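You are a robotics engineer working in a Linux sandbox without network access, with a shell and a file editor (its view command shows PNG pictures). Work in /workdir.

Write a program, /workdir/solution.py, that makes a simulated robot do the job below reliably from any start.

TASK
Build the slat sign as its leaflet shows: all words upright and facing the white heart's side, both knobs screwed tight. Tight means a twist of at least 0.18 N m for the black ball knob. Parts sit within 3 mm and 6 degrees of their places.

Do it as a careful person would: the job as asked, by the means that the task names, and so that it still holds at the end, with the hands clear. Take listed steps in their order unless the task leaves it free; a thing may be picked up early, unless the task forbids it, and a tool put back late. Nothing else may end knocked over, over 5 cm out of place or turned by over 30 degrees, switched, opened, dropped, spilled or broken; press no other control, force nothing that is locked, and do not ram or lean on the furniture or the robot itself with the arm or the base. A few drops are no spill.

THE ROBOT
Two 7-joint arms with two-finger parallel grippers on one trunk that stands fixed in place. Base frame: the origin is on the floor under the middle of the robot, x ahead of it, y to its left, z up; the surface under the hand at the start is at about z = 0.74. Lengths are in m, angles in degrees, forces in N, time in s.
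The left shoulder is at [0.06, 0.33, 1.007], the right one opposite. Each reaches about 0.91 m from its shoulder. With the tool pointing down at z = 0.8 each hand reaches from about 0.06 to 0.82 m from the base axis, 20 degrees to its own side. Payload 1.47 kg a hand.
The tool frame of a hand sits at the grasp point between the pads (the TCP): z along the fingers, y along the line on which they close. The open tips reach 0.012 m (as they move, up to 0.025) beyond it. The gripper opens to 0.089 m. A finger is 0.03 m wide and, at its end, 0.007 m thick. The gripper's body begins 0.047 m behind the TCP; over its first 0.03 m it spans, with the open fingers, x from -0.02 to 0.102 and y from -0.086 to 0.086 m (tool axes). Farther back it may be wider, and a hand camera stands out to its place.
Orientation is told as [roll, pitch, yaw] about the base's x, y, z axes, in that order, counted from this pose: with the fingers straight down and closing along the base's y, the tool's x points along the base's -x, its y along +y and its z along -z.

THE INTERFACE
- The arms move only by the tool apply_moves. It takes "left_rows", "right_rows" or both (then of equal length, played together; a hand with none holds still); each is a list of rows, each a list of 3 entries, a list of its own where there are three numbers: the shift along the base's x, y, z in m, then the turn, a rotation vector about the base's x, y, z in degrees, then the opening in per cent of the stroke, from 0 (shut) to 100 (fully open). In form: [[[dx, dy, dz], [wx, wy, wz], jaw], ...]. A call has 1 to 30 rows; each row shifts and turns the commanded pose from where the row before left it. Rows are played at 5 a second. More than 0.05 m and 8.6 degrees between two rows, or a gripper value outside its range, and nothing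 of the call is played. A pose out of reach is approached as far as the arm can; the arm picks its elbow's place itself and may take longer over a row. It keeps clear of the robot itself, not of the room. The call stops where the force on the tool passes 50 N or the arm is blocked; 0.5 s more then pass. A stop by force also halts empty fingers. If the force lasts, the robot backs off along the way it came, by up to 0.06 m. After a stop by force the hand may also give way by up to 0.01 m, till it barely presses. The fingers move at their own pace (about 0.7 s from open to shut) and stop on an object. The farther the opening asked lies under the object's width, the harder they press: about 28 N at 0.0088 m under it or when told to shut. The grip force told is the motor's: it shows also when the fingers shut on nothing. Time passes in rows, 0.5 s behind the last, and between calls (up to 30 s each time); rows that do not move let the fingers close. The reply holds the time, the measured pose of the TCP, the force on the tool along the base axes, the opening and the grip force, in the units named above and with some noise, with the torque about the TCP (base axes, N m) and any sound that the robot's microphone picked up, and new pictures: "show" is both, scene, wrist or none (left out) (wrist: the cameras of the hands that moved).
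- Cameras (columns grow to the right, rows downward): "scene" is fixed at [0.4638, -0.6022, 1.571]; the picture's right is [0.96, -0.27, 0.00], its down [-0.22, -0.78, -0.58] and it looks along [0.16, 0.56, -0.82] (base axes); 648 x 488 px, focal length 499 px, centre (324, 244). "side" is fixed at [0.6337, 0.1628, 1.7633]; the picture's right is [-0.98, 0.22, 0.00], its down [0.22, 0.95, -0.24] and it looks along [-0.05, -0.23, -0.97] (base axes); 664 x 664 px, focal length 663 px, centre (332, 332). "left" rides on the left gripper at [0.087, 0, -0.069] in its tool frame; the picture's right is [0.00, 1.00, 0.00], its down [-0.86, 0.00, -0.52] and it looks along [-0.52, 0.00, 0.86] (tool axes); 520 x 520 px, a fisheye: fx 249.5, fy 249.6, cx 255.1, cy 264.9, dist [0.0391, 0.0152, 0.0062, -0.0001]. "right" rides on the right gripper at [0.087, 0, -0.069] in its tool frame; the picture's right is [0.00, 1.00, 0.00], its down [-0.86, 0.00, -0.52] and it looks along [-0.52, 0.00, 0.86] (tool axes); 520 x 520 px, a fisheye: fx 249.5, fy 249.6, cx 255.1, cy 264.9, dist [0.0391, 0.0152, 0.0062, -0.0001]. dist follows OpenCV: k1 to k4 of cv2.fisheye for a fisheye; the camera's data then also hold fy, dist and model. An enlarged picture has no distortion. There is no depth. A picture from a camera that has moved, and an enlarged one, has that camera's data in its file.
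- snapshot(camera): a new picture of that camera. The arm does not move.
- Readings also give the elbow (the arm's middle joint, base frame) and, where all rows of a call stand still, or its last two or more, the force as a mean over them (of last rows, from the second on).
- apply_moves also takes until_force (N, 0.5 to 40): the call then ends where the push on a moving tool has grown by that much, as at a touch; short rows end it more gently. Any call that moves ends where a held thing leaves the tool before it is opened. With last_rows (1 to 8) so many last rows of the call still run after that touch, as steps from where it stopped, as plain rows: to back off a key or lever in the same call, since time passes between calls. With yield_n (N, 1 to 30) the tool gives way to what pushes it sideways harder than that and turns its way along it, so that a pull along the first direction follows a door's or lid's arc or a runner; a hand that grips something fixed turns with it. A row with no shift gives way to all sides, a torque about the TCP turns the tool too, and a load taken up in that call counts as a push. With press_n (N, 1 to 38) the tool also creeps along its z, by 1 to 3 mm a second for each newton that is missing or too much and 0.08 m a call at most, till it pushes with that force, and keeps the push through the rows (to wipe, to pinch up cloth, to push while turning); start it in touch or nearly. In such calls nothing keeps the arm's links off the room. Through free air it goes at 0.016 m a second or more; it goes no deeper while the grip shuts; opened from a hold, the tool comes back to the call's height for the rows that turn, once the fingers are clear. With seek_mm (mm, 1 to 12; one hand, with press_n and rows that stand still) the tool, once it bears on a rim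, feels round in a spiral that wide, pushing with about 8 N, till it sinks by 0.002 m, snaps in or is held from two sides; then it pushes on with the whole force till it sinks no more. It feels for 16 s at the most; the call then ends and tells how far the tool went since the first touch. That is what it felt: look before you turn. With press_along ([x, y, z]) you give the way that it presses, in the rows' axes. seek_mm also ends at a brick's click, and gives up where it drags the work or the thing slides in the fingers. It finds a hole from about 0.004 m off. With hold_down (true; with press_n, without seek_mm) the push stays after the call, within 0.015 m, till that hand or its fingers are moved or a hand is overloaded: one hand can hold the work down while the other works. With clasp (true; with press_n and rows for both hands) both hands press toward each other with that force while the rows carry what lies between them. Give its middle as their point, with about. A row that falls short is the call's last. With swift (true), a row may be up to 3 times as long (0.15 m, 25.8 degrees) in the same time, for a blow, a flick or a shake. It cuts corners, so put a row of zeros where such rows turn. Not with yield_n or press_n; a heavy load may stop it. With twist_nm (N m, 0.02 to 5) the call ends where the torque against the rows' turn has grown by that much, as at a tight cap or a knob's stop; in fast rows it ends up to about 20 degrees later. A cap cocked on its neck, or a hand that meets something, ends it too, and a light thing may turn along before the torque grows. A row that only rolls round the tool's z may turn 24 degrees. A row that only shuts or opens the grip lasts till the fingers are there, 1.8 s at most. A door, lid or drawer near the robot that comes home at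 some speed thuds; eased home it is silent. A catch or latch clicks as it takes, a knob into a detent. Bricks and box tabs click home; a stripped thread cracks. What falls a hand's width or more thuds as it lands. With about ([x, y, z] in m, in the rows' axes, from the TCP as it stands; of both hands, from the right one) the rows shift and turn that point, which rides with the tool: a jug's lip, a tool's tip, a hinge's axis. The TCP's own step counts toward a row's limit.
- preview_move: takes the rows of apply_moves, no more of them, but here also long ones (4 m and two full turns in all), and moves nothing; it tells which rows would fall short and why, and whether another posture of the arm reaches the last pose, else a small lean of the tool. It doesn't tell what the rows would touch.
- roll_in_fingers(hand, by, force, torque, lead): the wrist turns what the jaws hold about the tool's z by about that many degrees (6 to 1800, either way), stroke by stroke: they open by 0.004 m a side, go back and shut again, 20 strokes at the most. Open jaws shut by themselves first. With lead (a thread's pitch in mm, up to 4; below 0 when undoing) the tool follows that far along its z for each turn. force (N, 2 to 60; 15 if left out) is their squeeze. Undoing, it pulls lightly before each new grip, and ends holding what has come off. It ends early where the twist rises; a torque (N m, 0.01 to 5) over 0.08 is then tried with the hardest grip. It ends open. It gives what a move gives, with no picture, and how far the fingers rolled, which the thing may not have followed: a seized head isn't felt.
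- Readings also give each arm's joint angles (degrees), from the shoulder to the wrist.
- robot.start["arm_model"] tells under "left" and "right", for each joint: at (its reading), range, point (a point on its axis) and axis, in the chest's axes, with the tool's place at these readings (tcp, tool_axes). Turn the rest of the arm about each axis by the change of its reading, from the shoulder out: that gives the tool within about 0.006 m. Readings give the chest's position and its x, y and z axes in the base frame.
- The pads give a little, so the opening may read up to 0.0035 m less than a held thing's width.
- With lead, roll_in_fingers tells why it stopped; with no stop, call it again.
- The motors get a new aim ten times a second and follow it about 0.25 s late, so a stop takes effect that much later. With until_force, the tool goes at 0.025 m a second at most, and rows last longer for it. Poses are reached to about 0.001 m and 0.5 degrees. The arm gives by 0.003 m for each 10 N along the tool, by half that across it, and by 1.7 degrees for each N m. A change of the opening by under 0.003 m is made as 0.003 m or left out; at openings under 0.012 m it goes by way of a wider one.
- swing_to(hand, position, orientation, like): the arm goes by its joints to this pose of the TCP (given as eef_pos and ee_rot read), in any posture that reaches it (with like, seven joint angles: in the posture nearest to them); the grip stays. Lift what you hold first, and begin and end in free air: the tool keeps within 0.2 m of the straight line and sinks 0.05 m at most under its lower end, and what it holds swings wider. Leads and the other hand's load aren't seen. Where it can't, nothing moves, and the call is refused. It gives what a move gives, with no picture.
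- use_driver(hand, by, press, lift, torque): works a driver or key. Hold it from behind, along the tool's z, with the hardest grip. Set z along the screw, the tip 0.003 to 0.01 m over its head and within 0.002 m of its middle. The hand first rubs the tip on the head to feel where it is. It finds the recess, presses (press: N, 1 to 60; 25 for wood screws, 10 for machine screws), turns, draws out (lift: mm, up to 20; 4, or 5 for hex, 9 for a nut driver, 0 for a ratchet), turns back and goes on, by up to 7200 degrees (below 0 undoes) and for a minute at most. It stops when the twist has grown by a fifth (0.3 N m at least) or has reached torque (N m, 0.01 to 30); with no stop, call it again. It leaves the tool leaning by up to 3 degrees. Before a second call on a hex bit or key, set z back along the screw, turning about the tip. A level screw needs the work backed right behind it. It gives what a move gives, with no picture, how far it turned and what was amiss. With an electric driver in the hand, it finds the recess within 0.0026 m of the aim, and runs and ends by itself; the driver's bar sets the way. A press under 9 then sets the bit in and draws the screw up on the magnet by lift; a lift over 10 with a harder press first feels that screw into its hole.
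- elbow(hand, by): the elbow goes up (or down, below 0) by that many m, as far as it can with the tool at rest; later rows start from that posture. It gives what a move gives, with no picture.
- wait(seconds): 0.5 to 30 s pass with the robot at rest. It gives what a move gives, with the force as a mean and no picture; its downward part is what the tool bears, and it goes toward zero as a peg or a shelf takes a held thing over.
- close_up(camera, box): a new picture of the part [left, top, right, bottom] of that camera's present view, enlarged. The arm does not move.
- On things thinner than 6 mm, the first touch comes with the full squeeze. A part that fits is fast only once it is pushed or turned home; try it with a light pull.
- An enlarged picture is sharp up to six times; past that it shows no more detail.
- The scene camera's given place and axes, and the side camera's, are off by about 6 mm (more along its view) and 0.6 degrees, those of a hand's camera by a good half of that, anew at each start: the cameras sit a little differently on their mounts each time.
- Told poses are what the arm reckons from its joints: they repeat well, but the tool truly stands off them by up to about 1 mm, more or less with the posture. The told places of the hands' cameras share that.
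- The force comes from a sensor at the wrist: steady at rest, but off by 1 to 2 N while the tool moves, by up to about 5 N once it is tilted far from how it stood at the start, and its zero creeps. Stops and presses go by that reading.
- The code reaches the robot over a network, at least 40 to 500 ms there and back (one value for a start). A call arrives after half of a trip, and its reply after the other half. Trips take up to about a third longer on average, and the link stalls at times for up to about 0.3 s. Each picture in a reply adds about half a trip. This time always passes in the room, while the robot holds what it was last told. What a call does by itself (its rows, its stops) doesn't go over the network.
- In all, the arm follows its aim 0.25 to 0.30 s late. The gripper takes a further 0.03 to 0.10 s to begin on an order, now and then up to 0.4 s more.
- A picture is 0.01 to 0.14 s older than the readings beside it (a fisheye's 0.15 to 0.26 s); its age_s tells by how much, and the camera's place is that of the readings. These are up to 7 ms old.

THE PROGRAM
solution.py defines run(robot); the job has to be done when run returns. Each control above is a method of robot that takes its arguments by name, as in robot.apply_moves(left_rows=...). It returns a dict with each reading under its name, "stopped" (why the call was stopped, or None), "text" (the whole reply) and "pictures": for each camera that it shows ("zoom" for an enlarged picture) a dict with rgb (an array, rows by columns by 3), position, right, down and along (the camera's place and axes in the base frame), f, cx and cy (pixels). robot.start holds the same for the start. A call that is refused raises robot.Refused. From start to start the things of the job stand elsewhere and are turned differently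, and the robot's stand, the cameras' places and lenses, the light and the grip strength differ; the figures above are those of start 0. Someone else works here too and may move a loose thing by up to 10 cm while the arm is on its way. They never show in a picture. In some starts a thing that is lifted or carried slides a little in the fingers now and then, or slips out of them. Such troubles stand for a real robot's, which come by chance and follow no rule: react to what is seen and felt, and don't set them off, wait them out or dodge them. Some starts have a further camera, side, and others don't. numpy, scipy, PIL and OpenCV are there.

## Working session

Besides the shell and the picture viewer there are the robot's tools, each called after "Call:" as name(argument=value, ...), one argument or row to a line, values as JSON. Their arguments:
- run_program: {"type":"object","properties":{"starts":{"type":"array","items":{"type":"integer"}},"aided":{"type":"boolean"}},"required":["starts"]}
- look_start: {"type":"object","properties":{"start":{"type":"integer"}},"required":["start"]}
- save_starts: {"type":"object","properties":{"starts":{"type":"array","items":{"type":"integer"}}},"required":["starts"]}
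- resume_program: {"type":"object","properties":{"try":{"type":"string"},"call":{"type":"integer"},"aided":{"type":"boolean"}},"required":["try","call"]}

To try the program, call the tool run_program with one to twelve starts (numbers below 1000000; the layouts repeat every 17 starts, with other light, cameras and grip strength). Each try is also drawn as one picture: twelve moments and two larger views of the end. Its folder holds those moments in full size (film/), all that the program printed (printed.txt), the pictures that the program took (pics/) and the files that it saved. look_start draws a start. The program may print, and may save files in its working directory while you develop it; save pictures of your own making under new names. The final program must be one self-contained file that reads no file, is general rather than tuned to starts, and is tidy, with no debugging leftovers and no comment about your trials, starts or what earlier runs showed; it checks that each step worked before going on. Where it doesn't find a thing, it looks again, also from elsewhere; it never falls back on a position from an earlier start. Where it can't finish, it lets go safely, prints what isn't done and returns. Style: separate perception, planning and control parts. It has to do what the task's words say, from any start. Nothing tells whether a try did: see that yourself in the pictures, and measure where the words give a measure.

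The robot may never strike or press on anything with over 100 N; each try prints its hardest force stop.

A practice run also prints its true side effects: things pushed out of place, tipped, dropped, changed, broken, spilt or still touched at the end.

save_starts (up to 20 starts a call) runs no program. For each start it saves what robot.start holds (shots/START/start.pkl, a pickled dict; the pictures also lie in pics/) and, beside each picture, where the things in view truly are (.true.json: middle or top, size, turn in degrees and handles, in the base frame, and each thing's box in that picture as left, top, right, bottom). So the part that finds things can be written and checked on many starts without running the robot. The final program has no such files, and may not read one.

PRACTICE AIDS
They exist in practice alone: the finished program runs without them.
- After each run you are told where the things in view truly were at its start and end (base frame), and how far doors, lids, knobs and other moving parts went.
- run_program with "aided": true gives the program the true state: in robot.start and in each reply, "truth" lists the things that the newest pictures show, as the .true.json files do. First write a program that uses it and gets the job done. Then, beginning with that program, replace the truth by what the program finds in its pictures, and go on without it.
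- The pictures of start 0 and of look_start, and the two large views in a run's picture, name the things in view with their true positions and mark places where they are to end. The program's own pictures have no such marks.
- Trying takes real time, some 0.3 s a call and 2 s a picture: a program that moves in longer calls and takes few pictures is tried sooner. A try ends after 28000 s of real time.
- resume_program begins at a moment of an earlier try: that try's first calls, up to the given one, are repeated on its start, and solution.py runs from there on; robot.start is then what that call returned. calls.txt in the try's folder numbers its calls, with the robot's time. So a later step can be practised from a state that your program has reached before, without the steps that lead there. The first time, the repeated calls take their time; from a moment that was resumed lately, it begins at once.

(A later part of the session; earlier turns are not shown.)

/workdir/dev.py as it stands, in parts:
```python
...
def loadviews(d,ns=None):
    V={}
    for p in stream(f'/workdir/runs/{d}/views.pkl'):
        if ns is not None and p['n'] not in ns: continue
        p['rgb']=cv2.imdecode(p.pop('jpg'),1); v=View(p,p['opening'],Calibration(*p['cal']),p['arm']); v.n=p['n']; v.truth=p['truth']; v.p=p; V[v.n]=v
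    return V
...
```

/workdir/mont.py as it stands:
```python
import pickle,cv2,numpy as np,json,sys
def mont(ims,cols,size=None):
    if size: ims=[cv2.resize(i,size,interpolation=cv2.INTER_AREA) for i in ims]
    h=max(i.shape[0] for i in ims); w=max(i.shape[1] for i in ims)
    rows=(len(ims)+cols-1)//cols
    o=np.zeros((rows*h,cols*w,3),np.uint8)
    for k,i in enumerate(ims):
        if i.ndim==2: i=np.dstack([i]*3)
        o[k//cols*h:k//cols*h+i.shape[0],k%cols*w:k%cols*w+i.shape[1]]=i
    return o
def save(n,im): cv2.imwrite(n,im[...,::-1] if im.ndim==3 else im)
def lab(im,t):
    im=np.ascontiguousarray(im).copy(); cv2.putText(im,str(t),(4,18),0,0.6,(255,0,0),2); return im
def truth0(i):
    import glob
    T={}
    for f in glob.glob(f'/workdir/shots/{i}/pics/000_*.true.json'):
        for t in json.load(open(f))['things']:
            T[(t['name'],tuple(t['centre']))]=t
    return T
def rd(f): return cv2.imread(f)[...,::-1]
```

Call:
run_program(
  starts=[122,123,124,125,126,127,130,131,132,133,134,135],
)

```text
start 122: the program ran to its end; ended at 1317 s after 519 calls; force stops 0; side effects: none; picture: runs/023_start122/film.png
truly, at the start (base frame, m): sign foot middle [0.627, -0.061, 0.771], turned -99.0 degrees; grooved post middle [0.667, -0.261, 0.826], turned -175.0 degrees; grooved post middle [0.678, -0.214, 0.826], turned 178.0 degrees; brown slat middle [0.495, 0.359, 0.765], turned -83.0 degrees; green slat middle [0.317, 0.107, 0.747], turned 107.0 degrees; white slat middle [0.41, 0.275, 0.765], turned -90.0 degrees; black slat middle [0.629, 0.329, 0.765], turned 110.0 degrees; top rail middle [0.4, -0.16, 0.756], turned -88.0 degrees; black ball knob middle [0.508, -0.329, 0.755], turned 162.0 degrees;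 black ball knob middle [0.569, -0.302, 0.764], turned 96.0 degrees; blue project board middle [0.515, 0.03, 0.749], turned -90.0 degrees
truly, at the end (base frame, m): sign foot middle [0.605, -0.04, 0.771], turned -98.0 degrees; grooved post middle [0.619, 0.054, 0.848], turned -102.0 degrees; grooved post middle [0.591, -0.134, 0.848], turned 79.0 degrees; brown slat middle [0.605, -0.04, 0.787], turned -98.0 degrees; green slat middle [0.605, -0.04, 0.819], turned -98.0 degrees; white slat middle [0.605, -0.041, 0.851], turned -98.0 degrees; black slat middle [0.604, -0.04, 0.883], turned -98.0 degrees; top rail middle [0.604, -0.041, 0.907], turned -98.0 degrees; black ball knob middle [0.619, 0.054, 0.929], turned -48.0 degrees; black ball knob middle [0.591, -0.134, 0.929], turned 157.0 degrees

start 123: the program ran to its end; ended at 1599 s after 492 calls; force stops 0; side effects: none; picture: runs/023_start123/film.png
truly, at the start (base frame, m): sign foot middle [0.505, -0.093, 0.771], turned 9.0 degrees; grooved post middle [0.637, -0.331, 0.826], turned -116.0 degrees; grooved post middle [0.524, -0.548, 0.753], turned 177.0 degrees; brown slat middle [0.471, 0.141, 0.765], turned -91.0 degrees; green slat middle [0.655, -0.028, 0.765], turned 87.0 degrees; white slat middle [0.392, 0.207, 0.765], turned -116.0 degrees; black slat middle [0.533, 0.094, 0.765], turned -99.0 degrees; top rail middle [0.395, -0.292, 0.756], turned -89.0 degrees; black ball knob middle [0.534, -0.408, 0.764], turned -97.0 degrees; black ball knob middle [0.331, -0.067, 0.76], turned -152.0 degrees; blue project board middle [0.513, -0.104, 0.749], turned -91.0 degrees
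truly, at the end (base frame, m): sign foot middle [0.5, -0.099, 0.771], turned 5.0 degrees; grooved post middle [0.594, -0.091, 0.848], turned -178.0 degrees; grooved post middle [0.405, -0.107, 0.848], turned 2.0 degrees; brown slat middle [0.5, -0.099, 0.787], turned 5.0 degrees; green slat middle [0.5, -0.099, 0.819], turned 5.0 degrees; white slat middle [0.5, -0.099, 0.851], turned 5.0 degrees; black slat middle [0.5, -0.099, 0.883], turned 5.0 degrees; top rail middle [0.5, -0.099, 0.907], turned 5.0 degrees; black ball knob middle [0.594, -0.091, 0.929], turned -25.0 degrees; black ball knob middle [0.405, -0.107, 0.929], turned 20.0 degrees

start 124: the program ran to its end; ended at 426 s after 364 calls; force stops 0; side effects: none; picture: runs/023_start124/film.png
truly, at the start (base frame, m): sign foot middle [0.502, -0.068, 0.771], turned 110.0 degrees; grooved post middle [0.554, -0.343, 0.826], turned -167.0 degrees; grooved post middle [0.436, -0.339, 0.826], turned -23.0 degrees; brown slat middle [0.539, 0.171, 0.765], turned 83.0 degrees; green slat middle [0.261, 0.231, 0.765], turned 68.0 degrees; white slat middle [0.372, 0.258, 0.765], turned 87.0 degrees; black slat middle [0.429, 0.166, 0.765], turned -91.0 degrees; top rail middle [0.293, -0.267, 0.756], turned -89.0 degrees; black ball knob middle [0.219, -0.306, 0.754], turned 90.0 degrees; black ball knob middle [0.56, -0.256, 0.764], turned 124.0 degrees; blue project board middle [0.41, -0.079, 0.749], turned -91.0 degrees; slat sign leaflet middle [0.719, -0.057, 0.873], turned -87.0 degrees
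truly, at the end (base frame, m): sign foot middle [0.502, -0.068, 0.771], turned 110.0 degrees; grooved post middle [0.554, -0.343, 0.826], turned -167.0 degrees; grooved post middle [0.436, -0.339, 0.826], turned -23.0 degrees; brown slat middle [0.539, 0.171, 0.765], turned 83.0 degrees; green slat middle [0.261, 0.231, 0.765], turned 68.0 degrees; white slat middle [0.372, 0.258, 0.765], turned 87.0 degrees; black slat middle [0.429, 0.166, 0.765], turned -91.0 degrees; top rail middle [0.293, -0.267, 0.756], turned -89.0 degrees; black ball knob middle [0.219, -0.306, 0.754], turned 90.0 degrees; black ball knob middle [0.56, -0.256, 0.764], turned 124.0 degrees; tea towel middle [0.558, 0.493, 0.757], its own corners [[0.684, 0.495, 0.742], [0.589, 0.503, 0.741], [0.435, 0.425, 0.741], [0.507, 0.534, 0.755]], 19% lying open
  return _methods._mean(a, axis=axis, dtype=dtype,
  ret = um.true_divide(
solution.py:383: RuntimeWarning: invalid value encountered in cast
  self._colours = {key: (share * 255).astype(np.uint8) for key, share in maps.items()}

start 125: the program ran to its end; ended at 1790 s after 576 calls; force stops 0; side effects: none; picture: runs/023_start125/film.png
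truly, at the start (base frame, m): sign foot middle [0.483, -0.01, 0.771], turned -89.0 degrees; grooved post middle [0.584, -0.376, 0.817], turned 114.0 degrees; grooved post middle [0.695, -0.266, 0.798], turned -88.0 degrees; brown slat middle [0.601, 0.111, 0.765], turned -73.0 degrees; green slat middle [0.562, 0.266, 0.765], turned -168.0 degrees; white slat middle [0.343, 0.267, 0.765], turned -24.0 degrees; black slat middle [0.417, 0.154, 0.765], turned -174.0 degrees; top rail middle [0.349, -0.201, 0.756], turned -87.0 degrees; black ball knob middle [0.411, 0.074, 0.764], turned 172.0 degrees; black ball knob middle [0.575, -0.221, 0.764], turned -80.0 degrees; blue project board middle [0.463, -0.01, 0.749], turned -89.0 degrees; slat sign leaflet middle [0.788, -0.1, 0.873], turned -87.0 degrees
truly, at the end (base frame, m): sign foot middle [0.482, -0.01, 0.771], turned -90.0 degrees; grooved post middle [0.482, -0.104, 0.848], turned 87.0 degrees; grooved post middle [0.482, 0.085, 0.848], turned -93.0 degrees; brown slat middle [0.482, -0.01, 0.787], turned -90.0 degrees; green slat middle [0.482, -0.009, 0.819], turned -90.0 degrees; white slat middle [0.482, -0.01, 0.851], turned -90.0 degrees; black slat middle [0.482, -0.01, 0.883], turned -90.0 degrees; top rail middle [0.482, -0.01, 0.907], turned -90.0 degrees; black ball knob middle [0.482, -0.104, 0.929], turned 127.0 degrees; black ball knob middle [0.482, 0.085, 0.929], turned -6.0 degrees; tea towel middle [0.608, 0.543, 0.757], its own corners [[0.734, 0.545, 0.742], [0.638, 0.553, 0.741], [0.485, 0.475, 0.741], [0.557, 0.585, 0.755]], 19% lying open

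start 126: the program ran to its end; ended at 1693 s after 649 calls; force stops 0; side effects: none; picture: runs/023_start126/film.png
truly, at the start (base frame, m): sign foot middle [0.537, 0.036, 0.771], turned -90.0 degrees; grooved post middle [0.405, -0.397, 0.756], turned -104.0 degrees; grooved post middle [0.613, -0.3, 0.826], turned -14.0 degrees; brown slat middle [0.527, 0.315, 0.765], turned -142.0 degrees; green slat middle [0.677, 0.331, 0.765], turned 100.0 degrees; white slat middle [0.358, 0.343, 0.765], turned 81.0 degrees; black slat middle [0.647, 0.119, 0.765], turned 83.0 degrees; top rail middle [0.403, -0.155, 0.756], turned -88.0 degrees; black ball knob middle [0.37, 0.134, 0.764], turned -34.0 degrees; black ball knob middle [0.522, -0.321, 0.755], turned -130.0 degrees; blue project board middle [0.517, 0.035, 0.749], turned -90.0 degrees; tea towel middle [0.658, 0.593, 0.757], its own corners [[0.784, 0.595, 0.742], [0.688, 0.603, 0.741], [0.535, 0.525, 0.741], [0.607, 0.635, 0.755]], 19% lying open
truly, at the end (base frame, m): sign foot middle [0.537, 0.035, 0.771], turned -90.0 degrees; grooved post middle [0.537, 0.13, 0.848], turned -93.0 degrees; grooved post middle [0.537, -0.06, 0.848], turned 87.0 degrees; brown slat middle [0.537, 0.035, 0.787], turned -90.0 degrees; green slat middle [0.538, 0.034, 0.819], turned -89.0 degrees; white slat middle [0.538, 0.035, 0.851], turned -89.0 degrees; black slat middle [0.538, 0.035, 0.883], turned -89.0 degrees; top rail middle [0.538, 0.035, 0.907], turned -90.0 degrees; black ball knob middle [0.537, 0.13, 0.929], turned -57.0 degrees; black ball knob middle [0.537, -0.06, 0.929], turned -149.0 degrees

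start 127: the program ran to its end; ended at 2107 s after 619 calls; force stops 0; side effects: none; picture: runs/023_start127/film.png
truly, at the start (base frame, m): sign foot middle [0.383, -0.108, 0.771], turned 95.0 degrees; grooved post middle [0.559, -0.295, 0.826], turned -43.0 degrees; grooved post middle [0.463, -0.315, 0.826], turned -19.0 degrees; brown slat middle [0.294, 0.194, 0.765], turned -137.0 degrees; green slat middle [0.553, 0.017, 0.765], turned 68.0 degrees; white slat middle [0.258, 0.028, 0.765], turned -73.0 degrees; black slat middle [0.43, 0.175, 0.765], turned -90.0 degrees; top rail middle [0.3, -0.26, 0.756], turned -88.0 degrees; black ball knob middle [0.526, -0.44, 0.754], turned -139.0 degrees; black ball knob middle [0.465, -0.436, 0.755], turned 10.0 degrees; blue project board middle [0.415, -0.07, 0.749], turned -90.0 degrees
truly, at the end (base frame, m): sign foot middle [0.382, -0.111, 0.771], turned 94.0 degrees; grooved post middle [0.376, -0.016, 0.848], turned -89.0 degrees; grooved post middle [0.389, -0.206, 0.848], turned 91.0 degrees; brown slat middle [0.382, -0.111, 0.787], turned 94.0 degrees; green slat middle [0.382, -0.111, 0.819], turned 94.0 degrees; white slat middle [0.383, -0.111, 0.851], turned 94.0 degrees; black slat middle [0.383, -0.111, 0.883], turned 94.0 degrees; top rail middle [0.382, -0.112, 0.907], turned -86.0 degrees; black ball knob middle [0.376, -0.016, 0.929], turned -13.0 degrees; black ball knob middle [0.389, -0.206, 0.929], turned -4.0 degrees; tea towel middle [0.558, 0.493, 0.757], its own corners [[0.684, 0.495, 0.742], [0.588, 0.503, 0.741], [0.435, 0.425, 0.741], [0.507, 0.535, 0.755]], 19% lying open

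start 130: the program ran to its end; ended at 1247 s after 457 calls; force stops 0; side effects: none; picture: runs/023_start130/film.png
truly, at the start (base frame, m): sign foot middle [0.37, 0.092, 0.771], turned -156.0 degrees; grooved post middle [0.517, -0.211, 0.826], turned -16.0 degrees; grooved post middle [0.449, -0.304, 0.826], turned -136.0 degrees; brown slat middle [0.255, 0.311, 0.765], turned -116.0 degrees; green slat middle [0.578, 0.162, 0.765], turned -92.0 degrees; white slat middle [0.341, 0.343, 0.765], turned 97.0 degrees; black slat middle [0.482, 0.36, 0.765], turned 67.0 degrees; top rail middle [0.29, -0.156, 0.756], turned -90.0 degrees; black ball knob middle [0.359, -0.182, 0.764], turned -81.0 degrees; black ball knob middle [0.438, -0.244, 0.764], turned 69.0 degrees; blue project board middle [0.41, 0.031, 0.749], turned -92.0 degrees; slat sign leaflet middle [0.741, 0.115, 0.873], turned -94.0 degrees
truly, at the end (base frame, m): sign foot middle [0.369, 0.091, 0.771], turned -157.0 degrees; grooved post middle [0.282, 0.053, 0.848], turned 20.0 degrees; grooved post middle [0.456, 0.129, 0.848], turned -159.0 degrees; brown slat middle [0.369, 0.091, 0.787], turned -156.0 degrees; green slat middle [0.369, 0.091, 0.819], turned -156.0 degrees; white slat middle [0.369, 0.091, 0.851], turned -156.0 degrees; black slat middle [0.369, 0.091, 0.883], turned -156.0 degrees; top rail middle [0.37, 0.091, 0.907], turned 24.0 degrees; black ball knob middle [0.456, 0.129, 0.929], turned 8.0 degrees; black ball knob middle [0.282, 0.053, 0.929], turned -21.0 degrees; tea towel middle [0.558, 0.593, 0.757], its own corners [[0.684, 0.595, 0.742], [0.588, 0.603, 0.741], [0.435, 0.525, 0.741], [0.507, 0.635, 0.755]], 19% lying open

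start 131: the program ran to its end; ended at 1288 s after 455 calls; force stops 0; side effects: none; picture: runs/023_start131/film.png
truly, at the start (base frame, m): sign foot middle [0.42, 0.034, 0.771], turned -3.0 degrees; grooved post middle [0.537, -0.329, 0.826], turned -157.0 degrees; grooved post middle [0.531, -0.232, 0.826], turned -99.0 degrees; brown slat middle [0.348, 0.183, 0.765], turned 94.0 degrees; green slat middle [0.48, 0.14, 0.765], turned 165.0 degrees; white slat middle [0.397, 0.278, 0.765], turned 92.0 degrees; black slat middle [0.549, 0.277, 0.765], turned -107.0 degrees; top rail middle [0.288, -0.178, 0.756], turned -90.0 degrees; black ball knob middle [0.372, -0.275, 0.764], turned -156.0 degrees; black ball knob middle [0.551, -0.164, 0.764], turned 159.0 degrees; blue project board middle [0.41, 0.008, 0.749], turned -92.0 degrees; slat sign leaflet middle [0.731, 0.115, 0.873], turned -83.0 degrees
truly, at the end (base frame, m): sign foot middle [0.42, 0.034, 0.771], turned -3.0 degrees; grooved post middle [0.515, 0.028, 0.848], turned 174.0 degrees; grooved post middle [0.325, 0.039, 0.848], turned -6.0 degrees; brown slat middle [0.42, 0.034, 0.787], turned -3.0 degrees; green slat middle [0.42, 0.033, 0.819], turned -3.0 degrees; white slat middle [0.42, 0.033, 0.851], turned -3.0 degrees; black slat middle [0.42, 0.033, 0.883], turned -3.0 degrees; top rail middle [0.421, 0.034, 0.907], turned -3.0 degrees; black ball knob middle [0.515, 0.028, 0.929], turned -92.0 degrees; black ball knob middle [0.325, 0.039, 0.929], turned -137.0 degrees; tea towel middle [0.558, 0.593, 0.757], its own corners [[0.684, 0.595, 0.742], [0.588, 0.603, 0.741], [0.435, 0.525, 0.741], [0.507, 0.635, 0.755]], 19% lying open

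start 132: the program ran to its end; ended at 1389 s after 519 calls; force stops 0; side effects: none; picture: runs/023_start132/film.png
truly, at the start (base frame, m): sign foot middle [0.628, -0.072, 0.771], turned -16.0 degrees; grooved post middle [0.598, 0.062, 0.826], turned -54.0 degrees; grooved post middle [0.543, -0.344, 0.826], turned 159.0 degrees; brown slat middle [0.55, 0.123, 0.765], turned 95.0 degrees; green slat middle [0.716, 0.139, 0.765], turned 106.0 degrees; white slat middle [0.488, 0.301, 0.765], turned -85.0 degrees; black slat middle [0.369, 0.269, 0.748], turned -70.0 degrees; top rail middle [0.45, -0.21, 0.756], turned -88.0 degrees; black ball knob middle [0.63, -0.207, 0.764], turned 73.0 degrees; black ball knob middle [0.628, -0.28, 0.764], turned 177.0 degrees; blue project board middle [0.565, -0.02, 0.749], turned -90.0 degrees
truly, at the end (base frame, m): sign foot middle [0.57, -0.051, 0.771], turned -16.0 degrees; grooved post middle [0.479, -0.024, 0.848], turned -19.0 degrees; grooved post middle [0.661, -0.078, 0.848], turned 161.0 degrees; brown slat middle [0.57, -0.051, 0.787], turned -16.0 degrees; green slat middle [0.57, -0.051, 0.819], turned -16.0 degrees; white slat middle [0.57, -0.051, 0.851], turned -16.0 degrees; black slat middle [0.57, -0.051, 0.883], turned -16.0 degrees; top rail middle [0.569, -0.05, 0.907], turned -16.0 degrees; black ball knob middle [0.479, -0.024, 0.929], turned 125.0 degrees; black ball knob middle [0.661, -0.078, 0.929], turned -130.0 degrees

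start 133: the program ran to its end; ended at 1386 s after 515 calls; force stops 0; side effects: none; picture: runs/023_start133/film.png
truly, at the start (base frame, m): sign foot middle [0.371, 0.094, 0.771], turned -8.0 degrees; grooved post middle [0.36, -0.142, 0.826], turned 35.0 degrees; grooved post middle [0.447, -0.276, 0.826], turned -103.0 degrees; brown slat middle [0.34, 0.355, 0.765], turned -75.0 degrees; green slat middle [0.438, 0.209, 0.765], turned -170.0 degrees; white slat middle [0.263, 0.258, 0.765], turned -110.0 degrees; black slat middle [0.563, 0.18, 0.765], turned 95.0 degrees; top rail middle [0.291, -0.137, 0.756], turned -88.0 degrees; black ball knob middle [0.565, -0.136, 0.764], turned -166.0 degrees; black ball knob middle [0.516, -0.191, 0.764], turned 40.0 degrees; blue project board middle [0.407, 0.052, 0.749], turned -90.0 degrees
truly, at the end (base frame, m): sign foot middle [0.37, 0.093, 0.771], turned -9.0 degrees; grooved post middle [0.276, 0.109, 0.848], turned -12.0 degrees; grooved post middle [0.464, 0.078, 0.848], turned 167.0 degrees; brown slat middle [0.37, 0.093, 0.787], turned -9.0 degrees; green slat middle [0.37, 0.093, 0.819], turned -9.0 degrees; white slat middle [0.37, 0.093, 0.851], turned -9.0 degrees; black slat middle [0.37, 0.093, 0.883], turned -9.0 degrees; top rail middle [0.369, 0.094, 0.907], turned -9.0 degrees; black ball knob middle [0.464, 0.078, 0.929], turned 72.0 degrees; black ball knob middle [0.276, 0.109, 0.929], turned 98.0 degrees; tea towel middle [0.558, 0.643, 0.757], its own corners [[0.684, 0.645, 0.742], [0.588, 0.653, 0.741], [0.434, 0.575, 0.741], [0.507, 0.685, 0.755]], 19% lying open

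start 134: the program ran to its end; ended at 1522 s after 588 calls; force stops 0; side effects: none; picture: runs/023_start134/film.png
truly, at the start (base frame, m): sign foot middle [0.608, -0.1, 0.771], turned 92.0 degrees; grooved post middle [0.596, -0.429, 0.826], turned 124.0 degrees; grooved post middle [0.601, -0.318, 0.826], turned -169.0 degrees; brown slat middle [0.623, 0.17, 0.765], turned 42.0 degrees; green slat middle [0.54, 0.125, 0.765], turned -90.0 degrees; white slat middle [0.343, -0.023, 0.765], turned 122.0 degrees; black slat middle [0.459, 0.195, 0.765], turned -85.0 degrees; top rail middle [0.35, -0.31, 0.756], turned -88.0 degrees; black ball knob middle [0.284, -0.259, 0.76], turned 116.0 degrees; black ball knob middle [0.473, -0.456, 0.764], turned 114.0 degrees; blue project board middle [0.465, -0.12, 0.749], turned -90.0 degrees
truly, at the end (base frame, m): sign foot middle [0.517, -0.101, 0.771], turned 69.0 degrees; grooved post middle [0.552, -0.013, 0.848], turned -114.0 degrees; grooved post middle [0.482, -0.19, 0.848], turned 65.0 degrees; brown slat middle [0.517, -0.101, 0.787], turned 69.0 degrees; green slat middle [0.517, -0.101, 0.819], turned 69.0 degrees; white slat middle [0.517, -0.101, 0.851], turned 69.0 degrees; black slat middle [0.517, -0.101, 0.883], turned 69.0 degrees; top rail middle [0.518, -0.101, 0.907], turned 69.0 degrees; black ball knob middle [0.552, -0.013, 0.929], turned 15.0 degrees; black ball knob middle [0.482, -0.19, 0.929], turned -108.0 degrees; tea towel middle [0.608, 0.443, 0.757], its own corners [[0.734, 0.445, 0.742], [0.638, 0.453, 0.741], [0.485, 0.375, 0.741], [0.557, 0.485, 0.755]], 19% lying open

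start 135: the program ran to its end; ended at 1296 s after 460 calls; force stops 0; side effects: none; picture: runs/023_start135/film.png
truly, at the start (base frame, m): sign foot middle [0.387, -0.107, 0.771], turned 88.0 degrees; grooved post middle [0.534, -0.323, 0.826], turned 2.0 degrees; grooved post middle [0.467, -0.277, 0.826], turned 179.0 degrees; brown slat middle [0.577, 0.06, 0.765], turned 88.0 degrees; green slat middle [0.263, 0.131, 0.765], turned 86.0 degrees; white slat middle [0.302, 0.118, 0.765], turned -89.0 degrees; black slat middle [0.422, 0.121, 0.765], turned -89.0 degrees; top rail middle [0.303, -0.317, 0.756], turned -87.0 degrees; black ball knob middle [0.445, -0.447, 0.764], turned -112.0 degrees; black ball knob middle [0.367, -0.326, 0.764], turned -124.0 degrees; blue project board middle [0.413, -0.125, 0.749], turned -89.0 degrees; slat sign leaflet middle [0.745, -0.133, 0.873], turned -86.0 degrees
truly, at the end (base frame, m): sign foot middle [0.388, -0.11, 0.771], turned 87.0 degrees; grooved post middle [0.383, -0.205, 0.848], turned 84.0 degrees; grooved post middle [0.393, -0.015, 0.848], turned -96.0 degrees; brown slat middle [0.388, -0.11, 0.787], turned 87.0 degrees; green slat middle [0.388, -0.11, 0.819], turned 87.0 degrees; white slat middle [0.388, -0.109, 0.851], turned 88.0 degrees; black slat middle [0.388, -0.109, 0.883], turned 87.0 degrees; top rail middle [0.388, -0.11, 0.907], turned 87.0 degrees; black ball knob middle [0.383, -0.205, 0.929], turned 45.0 degrees; black ball knob middle [0.393, -0.015, 0.929], turned 31.0 degrees; tea towel middle [0.558, 0.443, 0.757], its own corners [[0.684, 0.445, 0.742], [0.588, 0.453, 0.741], [0.435, 0.375, 0.741], [0.507, 0.485, 0.755]], 19% lying open
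```

```bash
cd /workdir && python3 s.py '023*' | cut -c1-400 | grep -v -E '^\s+(File|\^|~|self\.|rig\.|return|for |step|unknowns|raise)' | awk '!s[$0]++' | head -90; cat > t36.py <<'E'
from dev import *
V=loadviews('023_start124',range(3,39))
ims=[lab(v.rgb.copy(),f"{v.n}{v.p['cam'][0]}") for v in V.values()]
save('v/a.png',mont(ims[::2][:6]+ims[1::2][:6],4,(380,380)))
E
python3 t36.py
```

```text
##### 023_start122
foot@39 firstpost@121 15.2 secondpos@181 15.3 brownslat@242 15.1 greenslat@312    via green slat right [1. 0. 0.] [0.43 0.06]
   via green slat left [0. 0. 1.] [0.43 0.06]
14.7 whiteslat@493 2.0 15.4 blackslat@575 15.2 rail@647 14.8 firstknob@709 -0.5 4.6 secondkno@1010 -0.4 4.4 The sign is built and both knobs are tight.
##### 023_start123
foot@63 firstpost@107    via first post right [0. 0. 1.] [ 0.57 -0.23]
15.6 secondpos@240 15.7 brownslat@318 15.4 greenslat@407 14.4 whiteslat@496 15.0 blackslat@592 15.4 rail@682 15.2 firstknob@762 -1.1 4.0 secondkno@1195 -1.0 4.0 The sign is built and both knobs are tight.
##### 023_start124
Setback: the project board isn't in sight.
The sign isn't finished. Not in place: foot, first post, second post, brown slat, green slat, white slat, black slat, rail, first knob, second knob.
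##### 023_start125
foot@57 firstpost@101 15.5 secondpos@185    via second post right [0. 0. 1.] [0.32 0.02]
15.3 brownslat@313    #168 t355 apply l  [600.2 112.  955.1 STOP stopped in row 9 (left hand): the held thing left the tool; the commanded pose is now the measured one heard: thud
Setback: the left hand didn't get there: stopped in row 9 (left hand): the held thing left the tool; the commanded pose is now the measured one.
brownslat@416 15.2 greenslat@533 15.2 whiteslat@627 15.6 blackslat@716 14.9 rail@806 15.2 firstknob@884    via first knob right [0. 0. 1.] [ 0.32 -0.01]
-0.3 4.7 secondkno@1376 -0.2 4.7 The sign is built and both knobs are tight.
##### 023_start126
foot@48 firstpost@91    via first post right [0. 0. 1.] [ 0.52 -0.2 ]
   #63 t128 apply r  [ 508.6 -188.5  974 STOP stopped in row 5 (right hand): the held thing left the tool; the commanded pose is now the measured one heard: thud
Setback: the right hand didn't get there: stopped in row 5 (right hand): the held thing left the tool; the commanded pose is now the measured one.
firstpost@184    via first post left [0. 0. 1.] [0.41 0.03]
15.6 secondpos@348  refit #178 second post [ 613. -300.1 824.5] y-13.6 T0.0 ch 0.8mm 0.2deg o0.97 d0.79 f0.47 
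15.0 brownslat@415    #223 t456 apply l  [ 526.6  314.5 100 STOP stopped in row 12 (left hand): the held thing left the tool; the commanded pose is now the measured one heard: thud
Setback: the left hand didn't get there: stopped in row 12 (left hand): the held thing left the tool; the commanded pose is now the measured one.
brownslat@511 15.2    seated brown slat 10.8 7.7 0.85
greenslat@645 14.6 whiteslat@731 14.7 blackslat@812 14.9 rail@888    #447 t931 apply l  [ 403.  -155.4  79 STOP stopped in row 3 (left hand): the held thing left the tool; the commanded pose is now the measured one 
Setback: the left hand didn't get there: stopped in row 3 (left hand): the held thing left the tool; the commanded pose is now the measured one.
rail@986 15.2 firstknob@1070 -0.7 4.2 secondkno@1384 -1.2 4.3 The sign is built and both knobs are tight.
##### 023_start127
foot@52 firstpost@95 14.7 secondpos@167 15.2 brownslat@235 15.1 greenslat@320 15.6 whiteslat@418 15.1 blackslat@508 15.5 rail@595 14.9 firstknob@677    via first knob right [-1.  0.  0.] [ 0.53 -0.01]
   via first knob left [-0.3  0.   1. ] [ 0.53 -0.01]
-0.7 4.4 secondkno@1700 -0.0 5.0 The sign is built and both knobs are tight.
##### 023_start130
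foot@42 firstpost@82  refit #61 first post [ 517.6 -211.9 824.4] y-16.1 T0.0 ch 0.7mm 0.3deg o0.96 d0.74 f0.56 
15.3 secondpos@155 14.9 brownslat@225 15.0 greenslat@299 15.1 whiteslat@374 14.9 blackslat@448 15.2 rail@519 15.1 firstknob@589 0.4 5.4 secondkno@929 -0.8 4.3 The sign is built and both knobs are tight.
##### 023_start131
foot@47 firstpost@98 15.1 secondpos@173 15.0 brownslat@239 15.4 greenslat@318 14.9 whiteslat@410 15.0 blackslat@492 14.7 rail@568 15.5 firstknob@643 -0.2 4.6 secondkno@970 -1.4 3.7 The sign is built and both knobs are tight.
##### 023_start132
foot@45 firstpost@130 15.0 secondpos@199 15.5 brownslat@265 15.5 greenslat@342 14.7 whiteslat@425 15.1 blackslat@504 word matches [0.05 0.   0.02 0.  ]
   via black slat left [1. 0. 0.] [0.62 0.07]
swing refused
   via black slat left [0. 0. 1.] [0.51 0.07]
15.6 rail@684 15.5 firstknob@754 -0.2 4.9 secondkno@1069 -0.0 4.8 The sign is built and both knobs are tight.
##### 023_start133
foot@45 firstpost@96 15.4 secondpos@169 14.0 brownslat@243 14.8 greenslat@319 14.9 whiteslat@405 15.5 blackslat@493 15.2 rail@564    #309 t609 apply l  [ 291.5 -136.7  91 STOP stopped in row 7 (left hand): the held thing left the tool; the commanded pose is now the measured one heard: thud
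Setback: the left hand didn't get there: stopped in row 7 (left hand): the held thing left the tool; the commanded pose is now the measured one.
rail@662 15.1 firstknob@744 -1.1 4.2 secondkno@1060 -0.4 4.5 The sign is built and both knobs are tight.
##### 023_start134
foot@42 firstpost@121 14.9 secondpos@187 14.9 brownslat@258 15.4 greenslat@335 14.8 whiteslat@424 14.6 blackslat@500 15.1 rail@579 14.9 firstknob@649    via first knob left [0. 0. 1.] [ 0.41 -0.06]
Setback: the fingers met something on their way to the first knob.
firstknob@736    via first knob left [0. 0. 1.] [ 0.41 -0.06]
-1.1 4.1  refit #486 foot [ 551.2 -109.3 776.2] y90.1 T0.0 ch 8.7mm 2.0deg o0.52 d0.40 f0.50 
Setback: the foot isn't where it was.
firstknob@1177 secondkno@1195 -1.2 3.9 The sign is built and both knobs are tight.
##### 023_start135
foot@42 firstpost@88 14.7 secondpos@151 14.7 brownslat@212 word matches [0.25 0.04 0.58 0.03]
15.2 greenslat@284 15.1 whiteslat@367 16.0 blackslat@449 14.6 rail@526 15.2 firstknob@601 -0.6 4.5 secondkno@972 -0.6 4.5 The sign is built and both knobs are tight.
```

View /workdir/v/a.png

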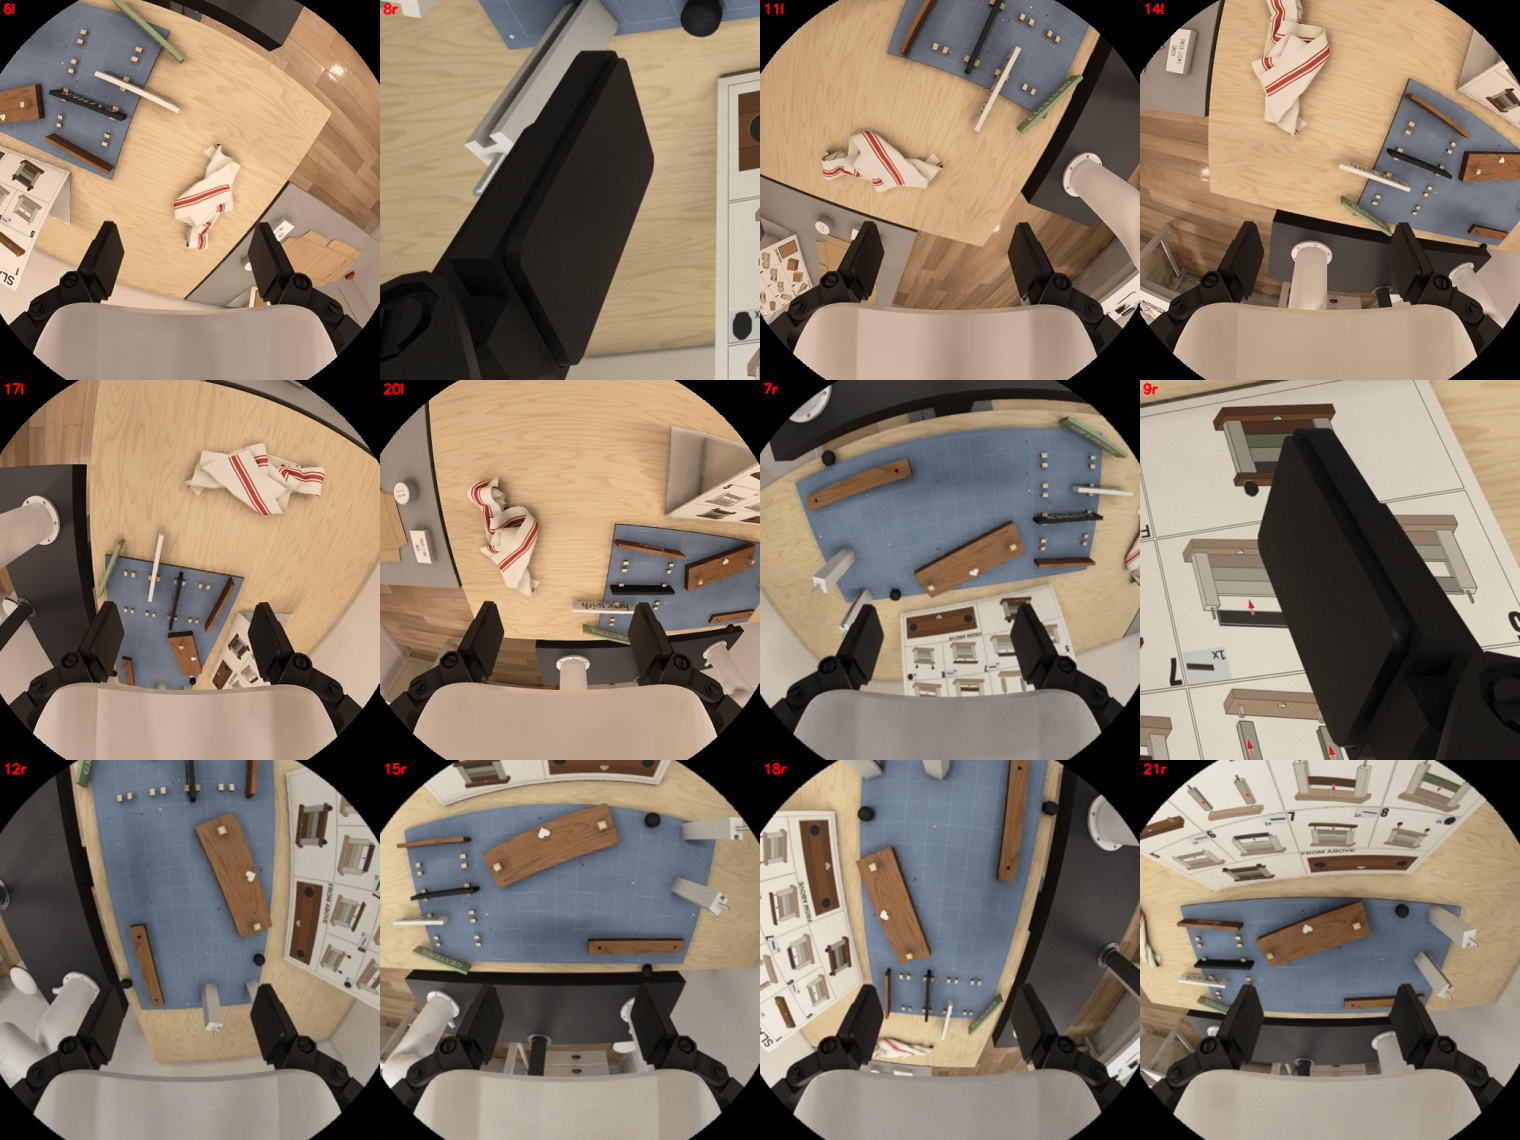

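Call:
save_starts(
  starts=[1000,1001,1002,1003,1004,1005,1006,1007,1008,1009,1010,1011,1012,1013,1014,1015,1016,1017,1018,1019],
)

```text
shots/1000: start.pkl, pics/000_scene.true.json, pics/000_right.true.json, pics/000_left.true.json, pics/000_side.true.json
shots/1001: start.pkl, pics/000_scene.true.json, pics/000_right.true.json, pics/000_left.true.json, pics/000_side.true.json
shots/1002: start.pkl, pics/000_scene.true.json, pics/000_right.true.json, pics/000_left.true.json, pics/000_side.true.json
shots/1003: start.pkl, pics/000_scene.true.json, pics/000_right.true.json, pics/000_left.true.json, pics/000_side.true.json
shots/1004: start.pkl, pics/000_scene.true.json, pics/000_right.true.json, pics/000_left.true.json, pics/000_side.true.json
shots/1005: start.pkl, pics/000_scene.true.json, pics/000_right.true.json, pics/000_left.true.json, pics/000_side.true.json
shots/1006: start.pkl, pics/000_scene.true.json, pics/000_right.true.json, pics/000_left.true.json, pics/000_side.true.json
shots/1007: start.pkl, pics/000_scene.true.json, pics/000_right.true.json, pics/000_left.true.json, pics/000_side.true.json
shots/1008: start.pkl, pics/000_scene.true.json, pics/000_right.true.json, pics/000_left.true.json, pics/000_side.true.json
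shots/1009: start.pkl, pics/000_scene.true.json, pics/000_right.true.json, pics/000_left.true.json, pics/000_side.true.json
shots/1010: start.pkl, pics/000_scene.true.json, pics/000_right.true.json, pics/000_left.true.json, pics/000_side.true.json
shots/1011: start.pkl, pics/000_scene.true.json, pics/000_right.true.json, pics/000_left.true.json, pics/000_side.true.json
shots/1012: start.pkl, pics/000_scene.true.json, pics/000_right.true.json, pics/000_left.true.json, pics/000_side.true.json
shots/1013: start.pkl, pics/000_scene.true.json, pics/000_right.true.json, pics/000_left.true.json, pics/000_side.true.json
shots/1014: start.pkl, pics/000_scene.true.json, pics/000_right.true.json, pics/000_left.true.json, pics/000_side.true.json
shots/1015: start.pkl, pics/000_scene.true.json, pics/000_right.true.json, pics/000_left.true.json, pics/000_side.true.json
shots/1016: start.pkl, pics/000_scene.true.json, pics/000_right.true.json, pics/000_left.true.json, pics/000_side.true.json
shots/1017: start.pkl, pics/000_scene.true.json, pics/000_right.true.json, pics/000_left.true.json, pics/000_side.true.json
shots/1018: start.pkl, pics/000_scene.true.json, pics/000_right.true.json, pics/000_left.true.json, pics/000_side.true.json
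shots/1019: start.pkl, pics/000_scene.true.json, pics/000_right.true.json, pics/000_left.true.json, pics/000_side.true.json
```

```bash
cd /workdir; ls shots | wc -l; du -sh shots/1000 runs; df -h . | tail -1; grep -v '^   #' runs/023_start134/out.txt | grep -v home | awk '/== first knob/{f=1} f' | cut -c1-140 | head -60; grep -B4 'Setback: the fingers met' runs/023_start134/out.txt | cut -c1-220
```

```text
54
5.6M	shots/1000
7.4G	runs
/dev/vda        252G  9.2G   73G  12% /
== first knob t 649.2 real 1011
knob variants (0.87, 28) [(0.6, 35), (0.54, 54)]
  exam #355 first knob [ 284.4 -257.8  758.1] y-6.9 T28.5 ch 1.2mm 29.2deg o0.88 d0.64 f1.00 
   via first knob left [0. 0. 1.] [ 0.41 -0.06]
  refit #359 first knob [ 282.7 -259.1  758.1] y178.6 T28.5 ch 2.2mm 0.0deg o0.86 d0.67 f1.00 
Setback: the fingers met something on their way to the first knob.
  found #394 foot [ 557.8 -108.1  770.2] y92.4 T0.0 ch 0.6mm 0.0deg o0.95 d0.66 f0.88 
  found #394 first knob [ 285.  -257.8  757.5] y0.0 T0.0 ch 0.0mm 0.0deg o0.99 d0.73 f1.00 
  found #394 second knob [ 474.2 -455.5  761.2] y0.0 T0.0 ch 0.0mm 0.0deg o0.99 d0.63 f0.99 
== first knob t 736.2 real 1127
knob variants (0.87, 28) [(0.56, 38), (0.54, 44)]
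  exam #404 first knob [ 284.8 -258.1  759.6] y178.8 T27.6 ch 2.2mm 179.2deg o0.76 d0.64 f1.00 
   via first knob left [0. 0. 1.] [ 0.41 -0.06]
  refit #408 first knob [ 283.2 -259.   759.6] y-178.0 T27.6 ch 1.8mm 0.0deg o0.94 d0.79 f1.00 
      grip 27.0
      evidence [0.73 0.77 0.77] 0.79
  held #416 first knob [409.4 -60.5 803.9] y120.2 T0.1 ch 0.8mm 0.0deg o0.89 d0.79 f1.00 
      in hand [-0.3  0.7  0.2][0. 0. 0.]
knob variants (0.9, 0) [(0.64, 180), (0.61, 50)]
  exam #431 first knob [409.8 -59.4 763.1] y0.5 T0.0 ch 1.2mm 119.7deg o0.98 d0.77 f1.00 
  refit #437 foot [ 556.6 -109.4  769.3] y92.1 T0.0 ch 2.0mm 0.3deg o0.93 d0.75 f0.89 
  refit #437 first post [ 560.4 -203.9  847.9] y91.7 T0.1 ch 0.7mm 0.4deg o0.94 d0.85 f0.89 
  refit #437 second post [554.1 -13.9 847. ] y-86.7 T0.2 ch 1.5mm 1.2deg o0.93 d0.91 f0.94 
  refit #440 first knob [409.5 -59.2 763.1] y0.0 T0.0 ch 0.3mm 0.0deg o0.94 d0.79 f1.00 
      grip 26.7
   shows [30.0, 54.0, 65.0, 113.0]
      evidence [0.57 0.74 0.74] 0.74
  held #449 first knob [ 473.1  -18.  1000.4] y2.0 T0.1 ch 1.7mm 0.0deg o0.83 d0.74 f1.00 
      in hand [-0.6 -1.2  1. ][0. 0. 0.]
      evidence [0.74 0.74 0.74] 0.74
  held #452 first knob [553.6 -13.7 964.1] y2.0 T0.1 ch 0.0mm 0.0deg o0.83 d0.74 f1.00 
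      in hand [0. 0. 0.][0. 0. 0.]
   tap sunk -1.1
   tap sunk 4.1
  refit #486 foot [ 551.2 -109.3  776.2] y90.1 T0.0 ch 8.7mm 2.0deg o0.52 d0.40 f0.50 
Setback: the foot isn't where it was.
  found #518 foot [ 517.1 -101.   770. ] y68.8 T0.0 ch 40.4mm 23.3deg o0.92 d0.67 f0.88 
  found #518 second knob [ 474.6 -455.2  761.3] y0.0 T0.0 ch 0.0mm 0.0deg o0.99 d0.63 f0.99 
== first knob t 1177.4 real 1748
  refit #525 foot [ 517.5 -100.3  769.6] y68.9 T0.0 ch 1.0mm 0.0deg o0.95 d0.84 f0.97 
  refit #525 first post [ 483.7 -189.8  845.3] y68.1 T0.4 ch 2.3mm 0.8deg o0.73 d0.79 f0.95 
  refit #525 second post [550.9 -11.9 847.6] y-114.4 T0.2 ch 0.8mm 3.3deg o0.89 d0.88 f0.91 
  seat #525 first knob [551.3 -12.  928.8] y-21.1 T0.0 ch 0.5mm 0.0deg o0.95 d0.78 f1.00 
   seated first knob -0.1 0.0 False
== second knob t 1195.2 real 1765
knob variants (0.85, 3) [(0.65, 178), (0.54, 51)]
  exam #534 second knob [ 474.3 -455.5  763.3] y-1.6 T0.0 ch 2.1mm 1.6deg o0.86 d0.58 f1.00 
  refit #540 foot [ 517.4 -100.9  769.8] y69.0 T0.0 ch 0.7mm 0.1deg o0.96 d0.89 f0.91 
  refit #540 first post [ 483.9 -190.   845.4] y68.5 T0.2 ch 2.5mm 0.5deg o0.75 d0.80 f0.96 
  refit #540 second post [550.9 -12.4 847.8] y-114.9 T0.2 ch 0.7mm 3.9deg o0.75 d0.83 f0.91 
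  refit #543 second knob [ 473.5 -456.3  763.3] y0.0 T0.0 ch 1.2mm 0.0deg o0.94 d0.83 f1.00 
      grip 26.8
   shows [55.0, 76.0, 56.0, 97.0, 18.0]
      evidence [0.67 0.79 0.79] 0.79
  held #552 second knob [ 409.8 -160.8  999.9] y159.2 T0.1 ch 1.0mm 0.0deg o0.88 d0.79 f1.00 
      in hand [-0.3 -0.5  0.8][0. 0. 0.]
      evidence [0.76 0.77 0.77] 0.77
  held #555 second knob [ 484.  -190.4  963.6] y159.1 T0.1 ch 0.0mm 0.0deg o0.85 d0.76 f1.00 
      in hand [0. 0. 0.][0. 0. 0.]
   tap sunk -1.2
   #358 t683 apply l  [ 277.8 -257.5  838.3] [0.1, 18.5, 178.7] F[0.8, -0.3, -0.2] M0.02 w40.3  
  refit #359 first knob [ 282.7 -259.1  758.1] y178.6 T28.5 ch 2.2mm 0.0deg o0.86 d0.67 f1.00 
   #360 t684 apply l  [ 275.6 -259.1  828.1] [0.1, 18.5, 178.7] F[0.6, -0.1, -0.2] M0.01 w40.3  
   #361 t686 apply l {'until_force': 6} [ 276.3 -259.1  782.8] [0.1, 18.5, 178.7] F[0.7, 0.0, -0.2] M0.01 w40.3  
Setback: the fingers met something on their way to the first knob.
```

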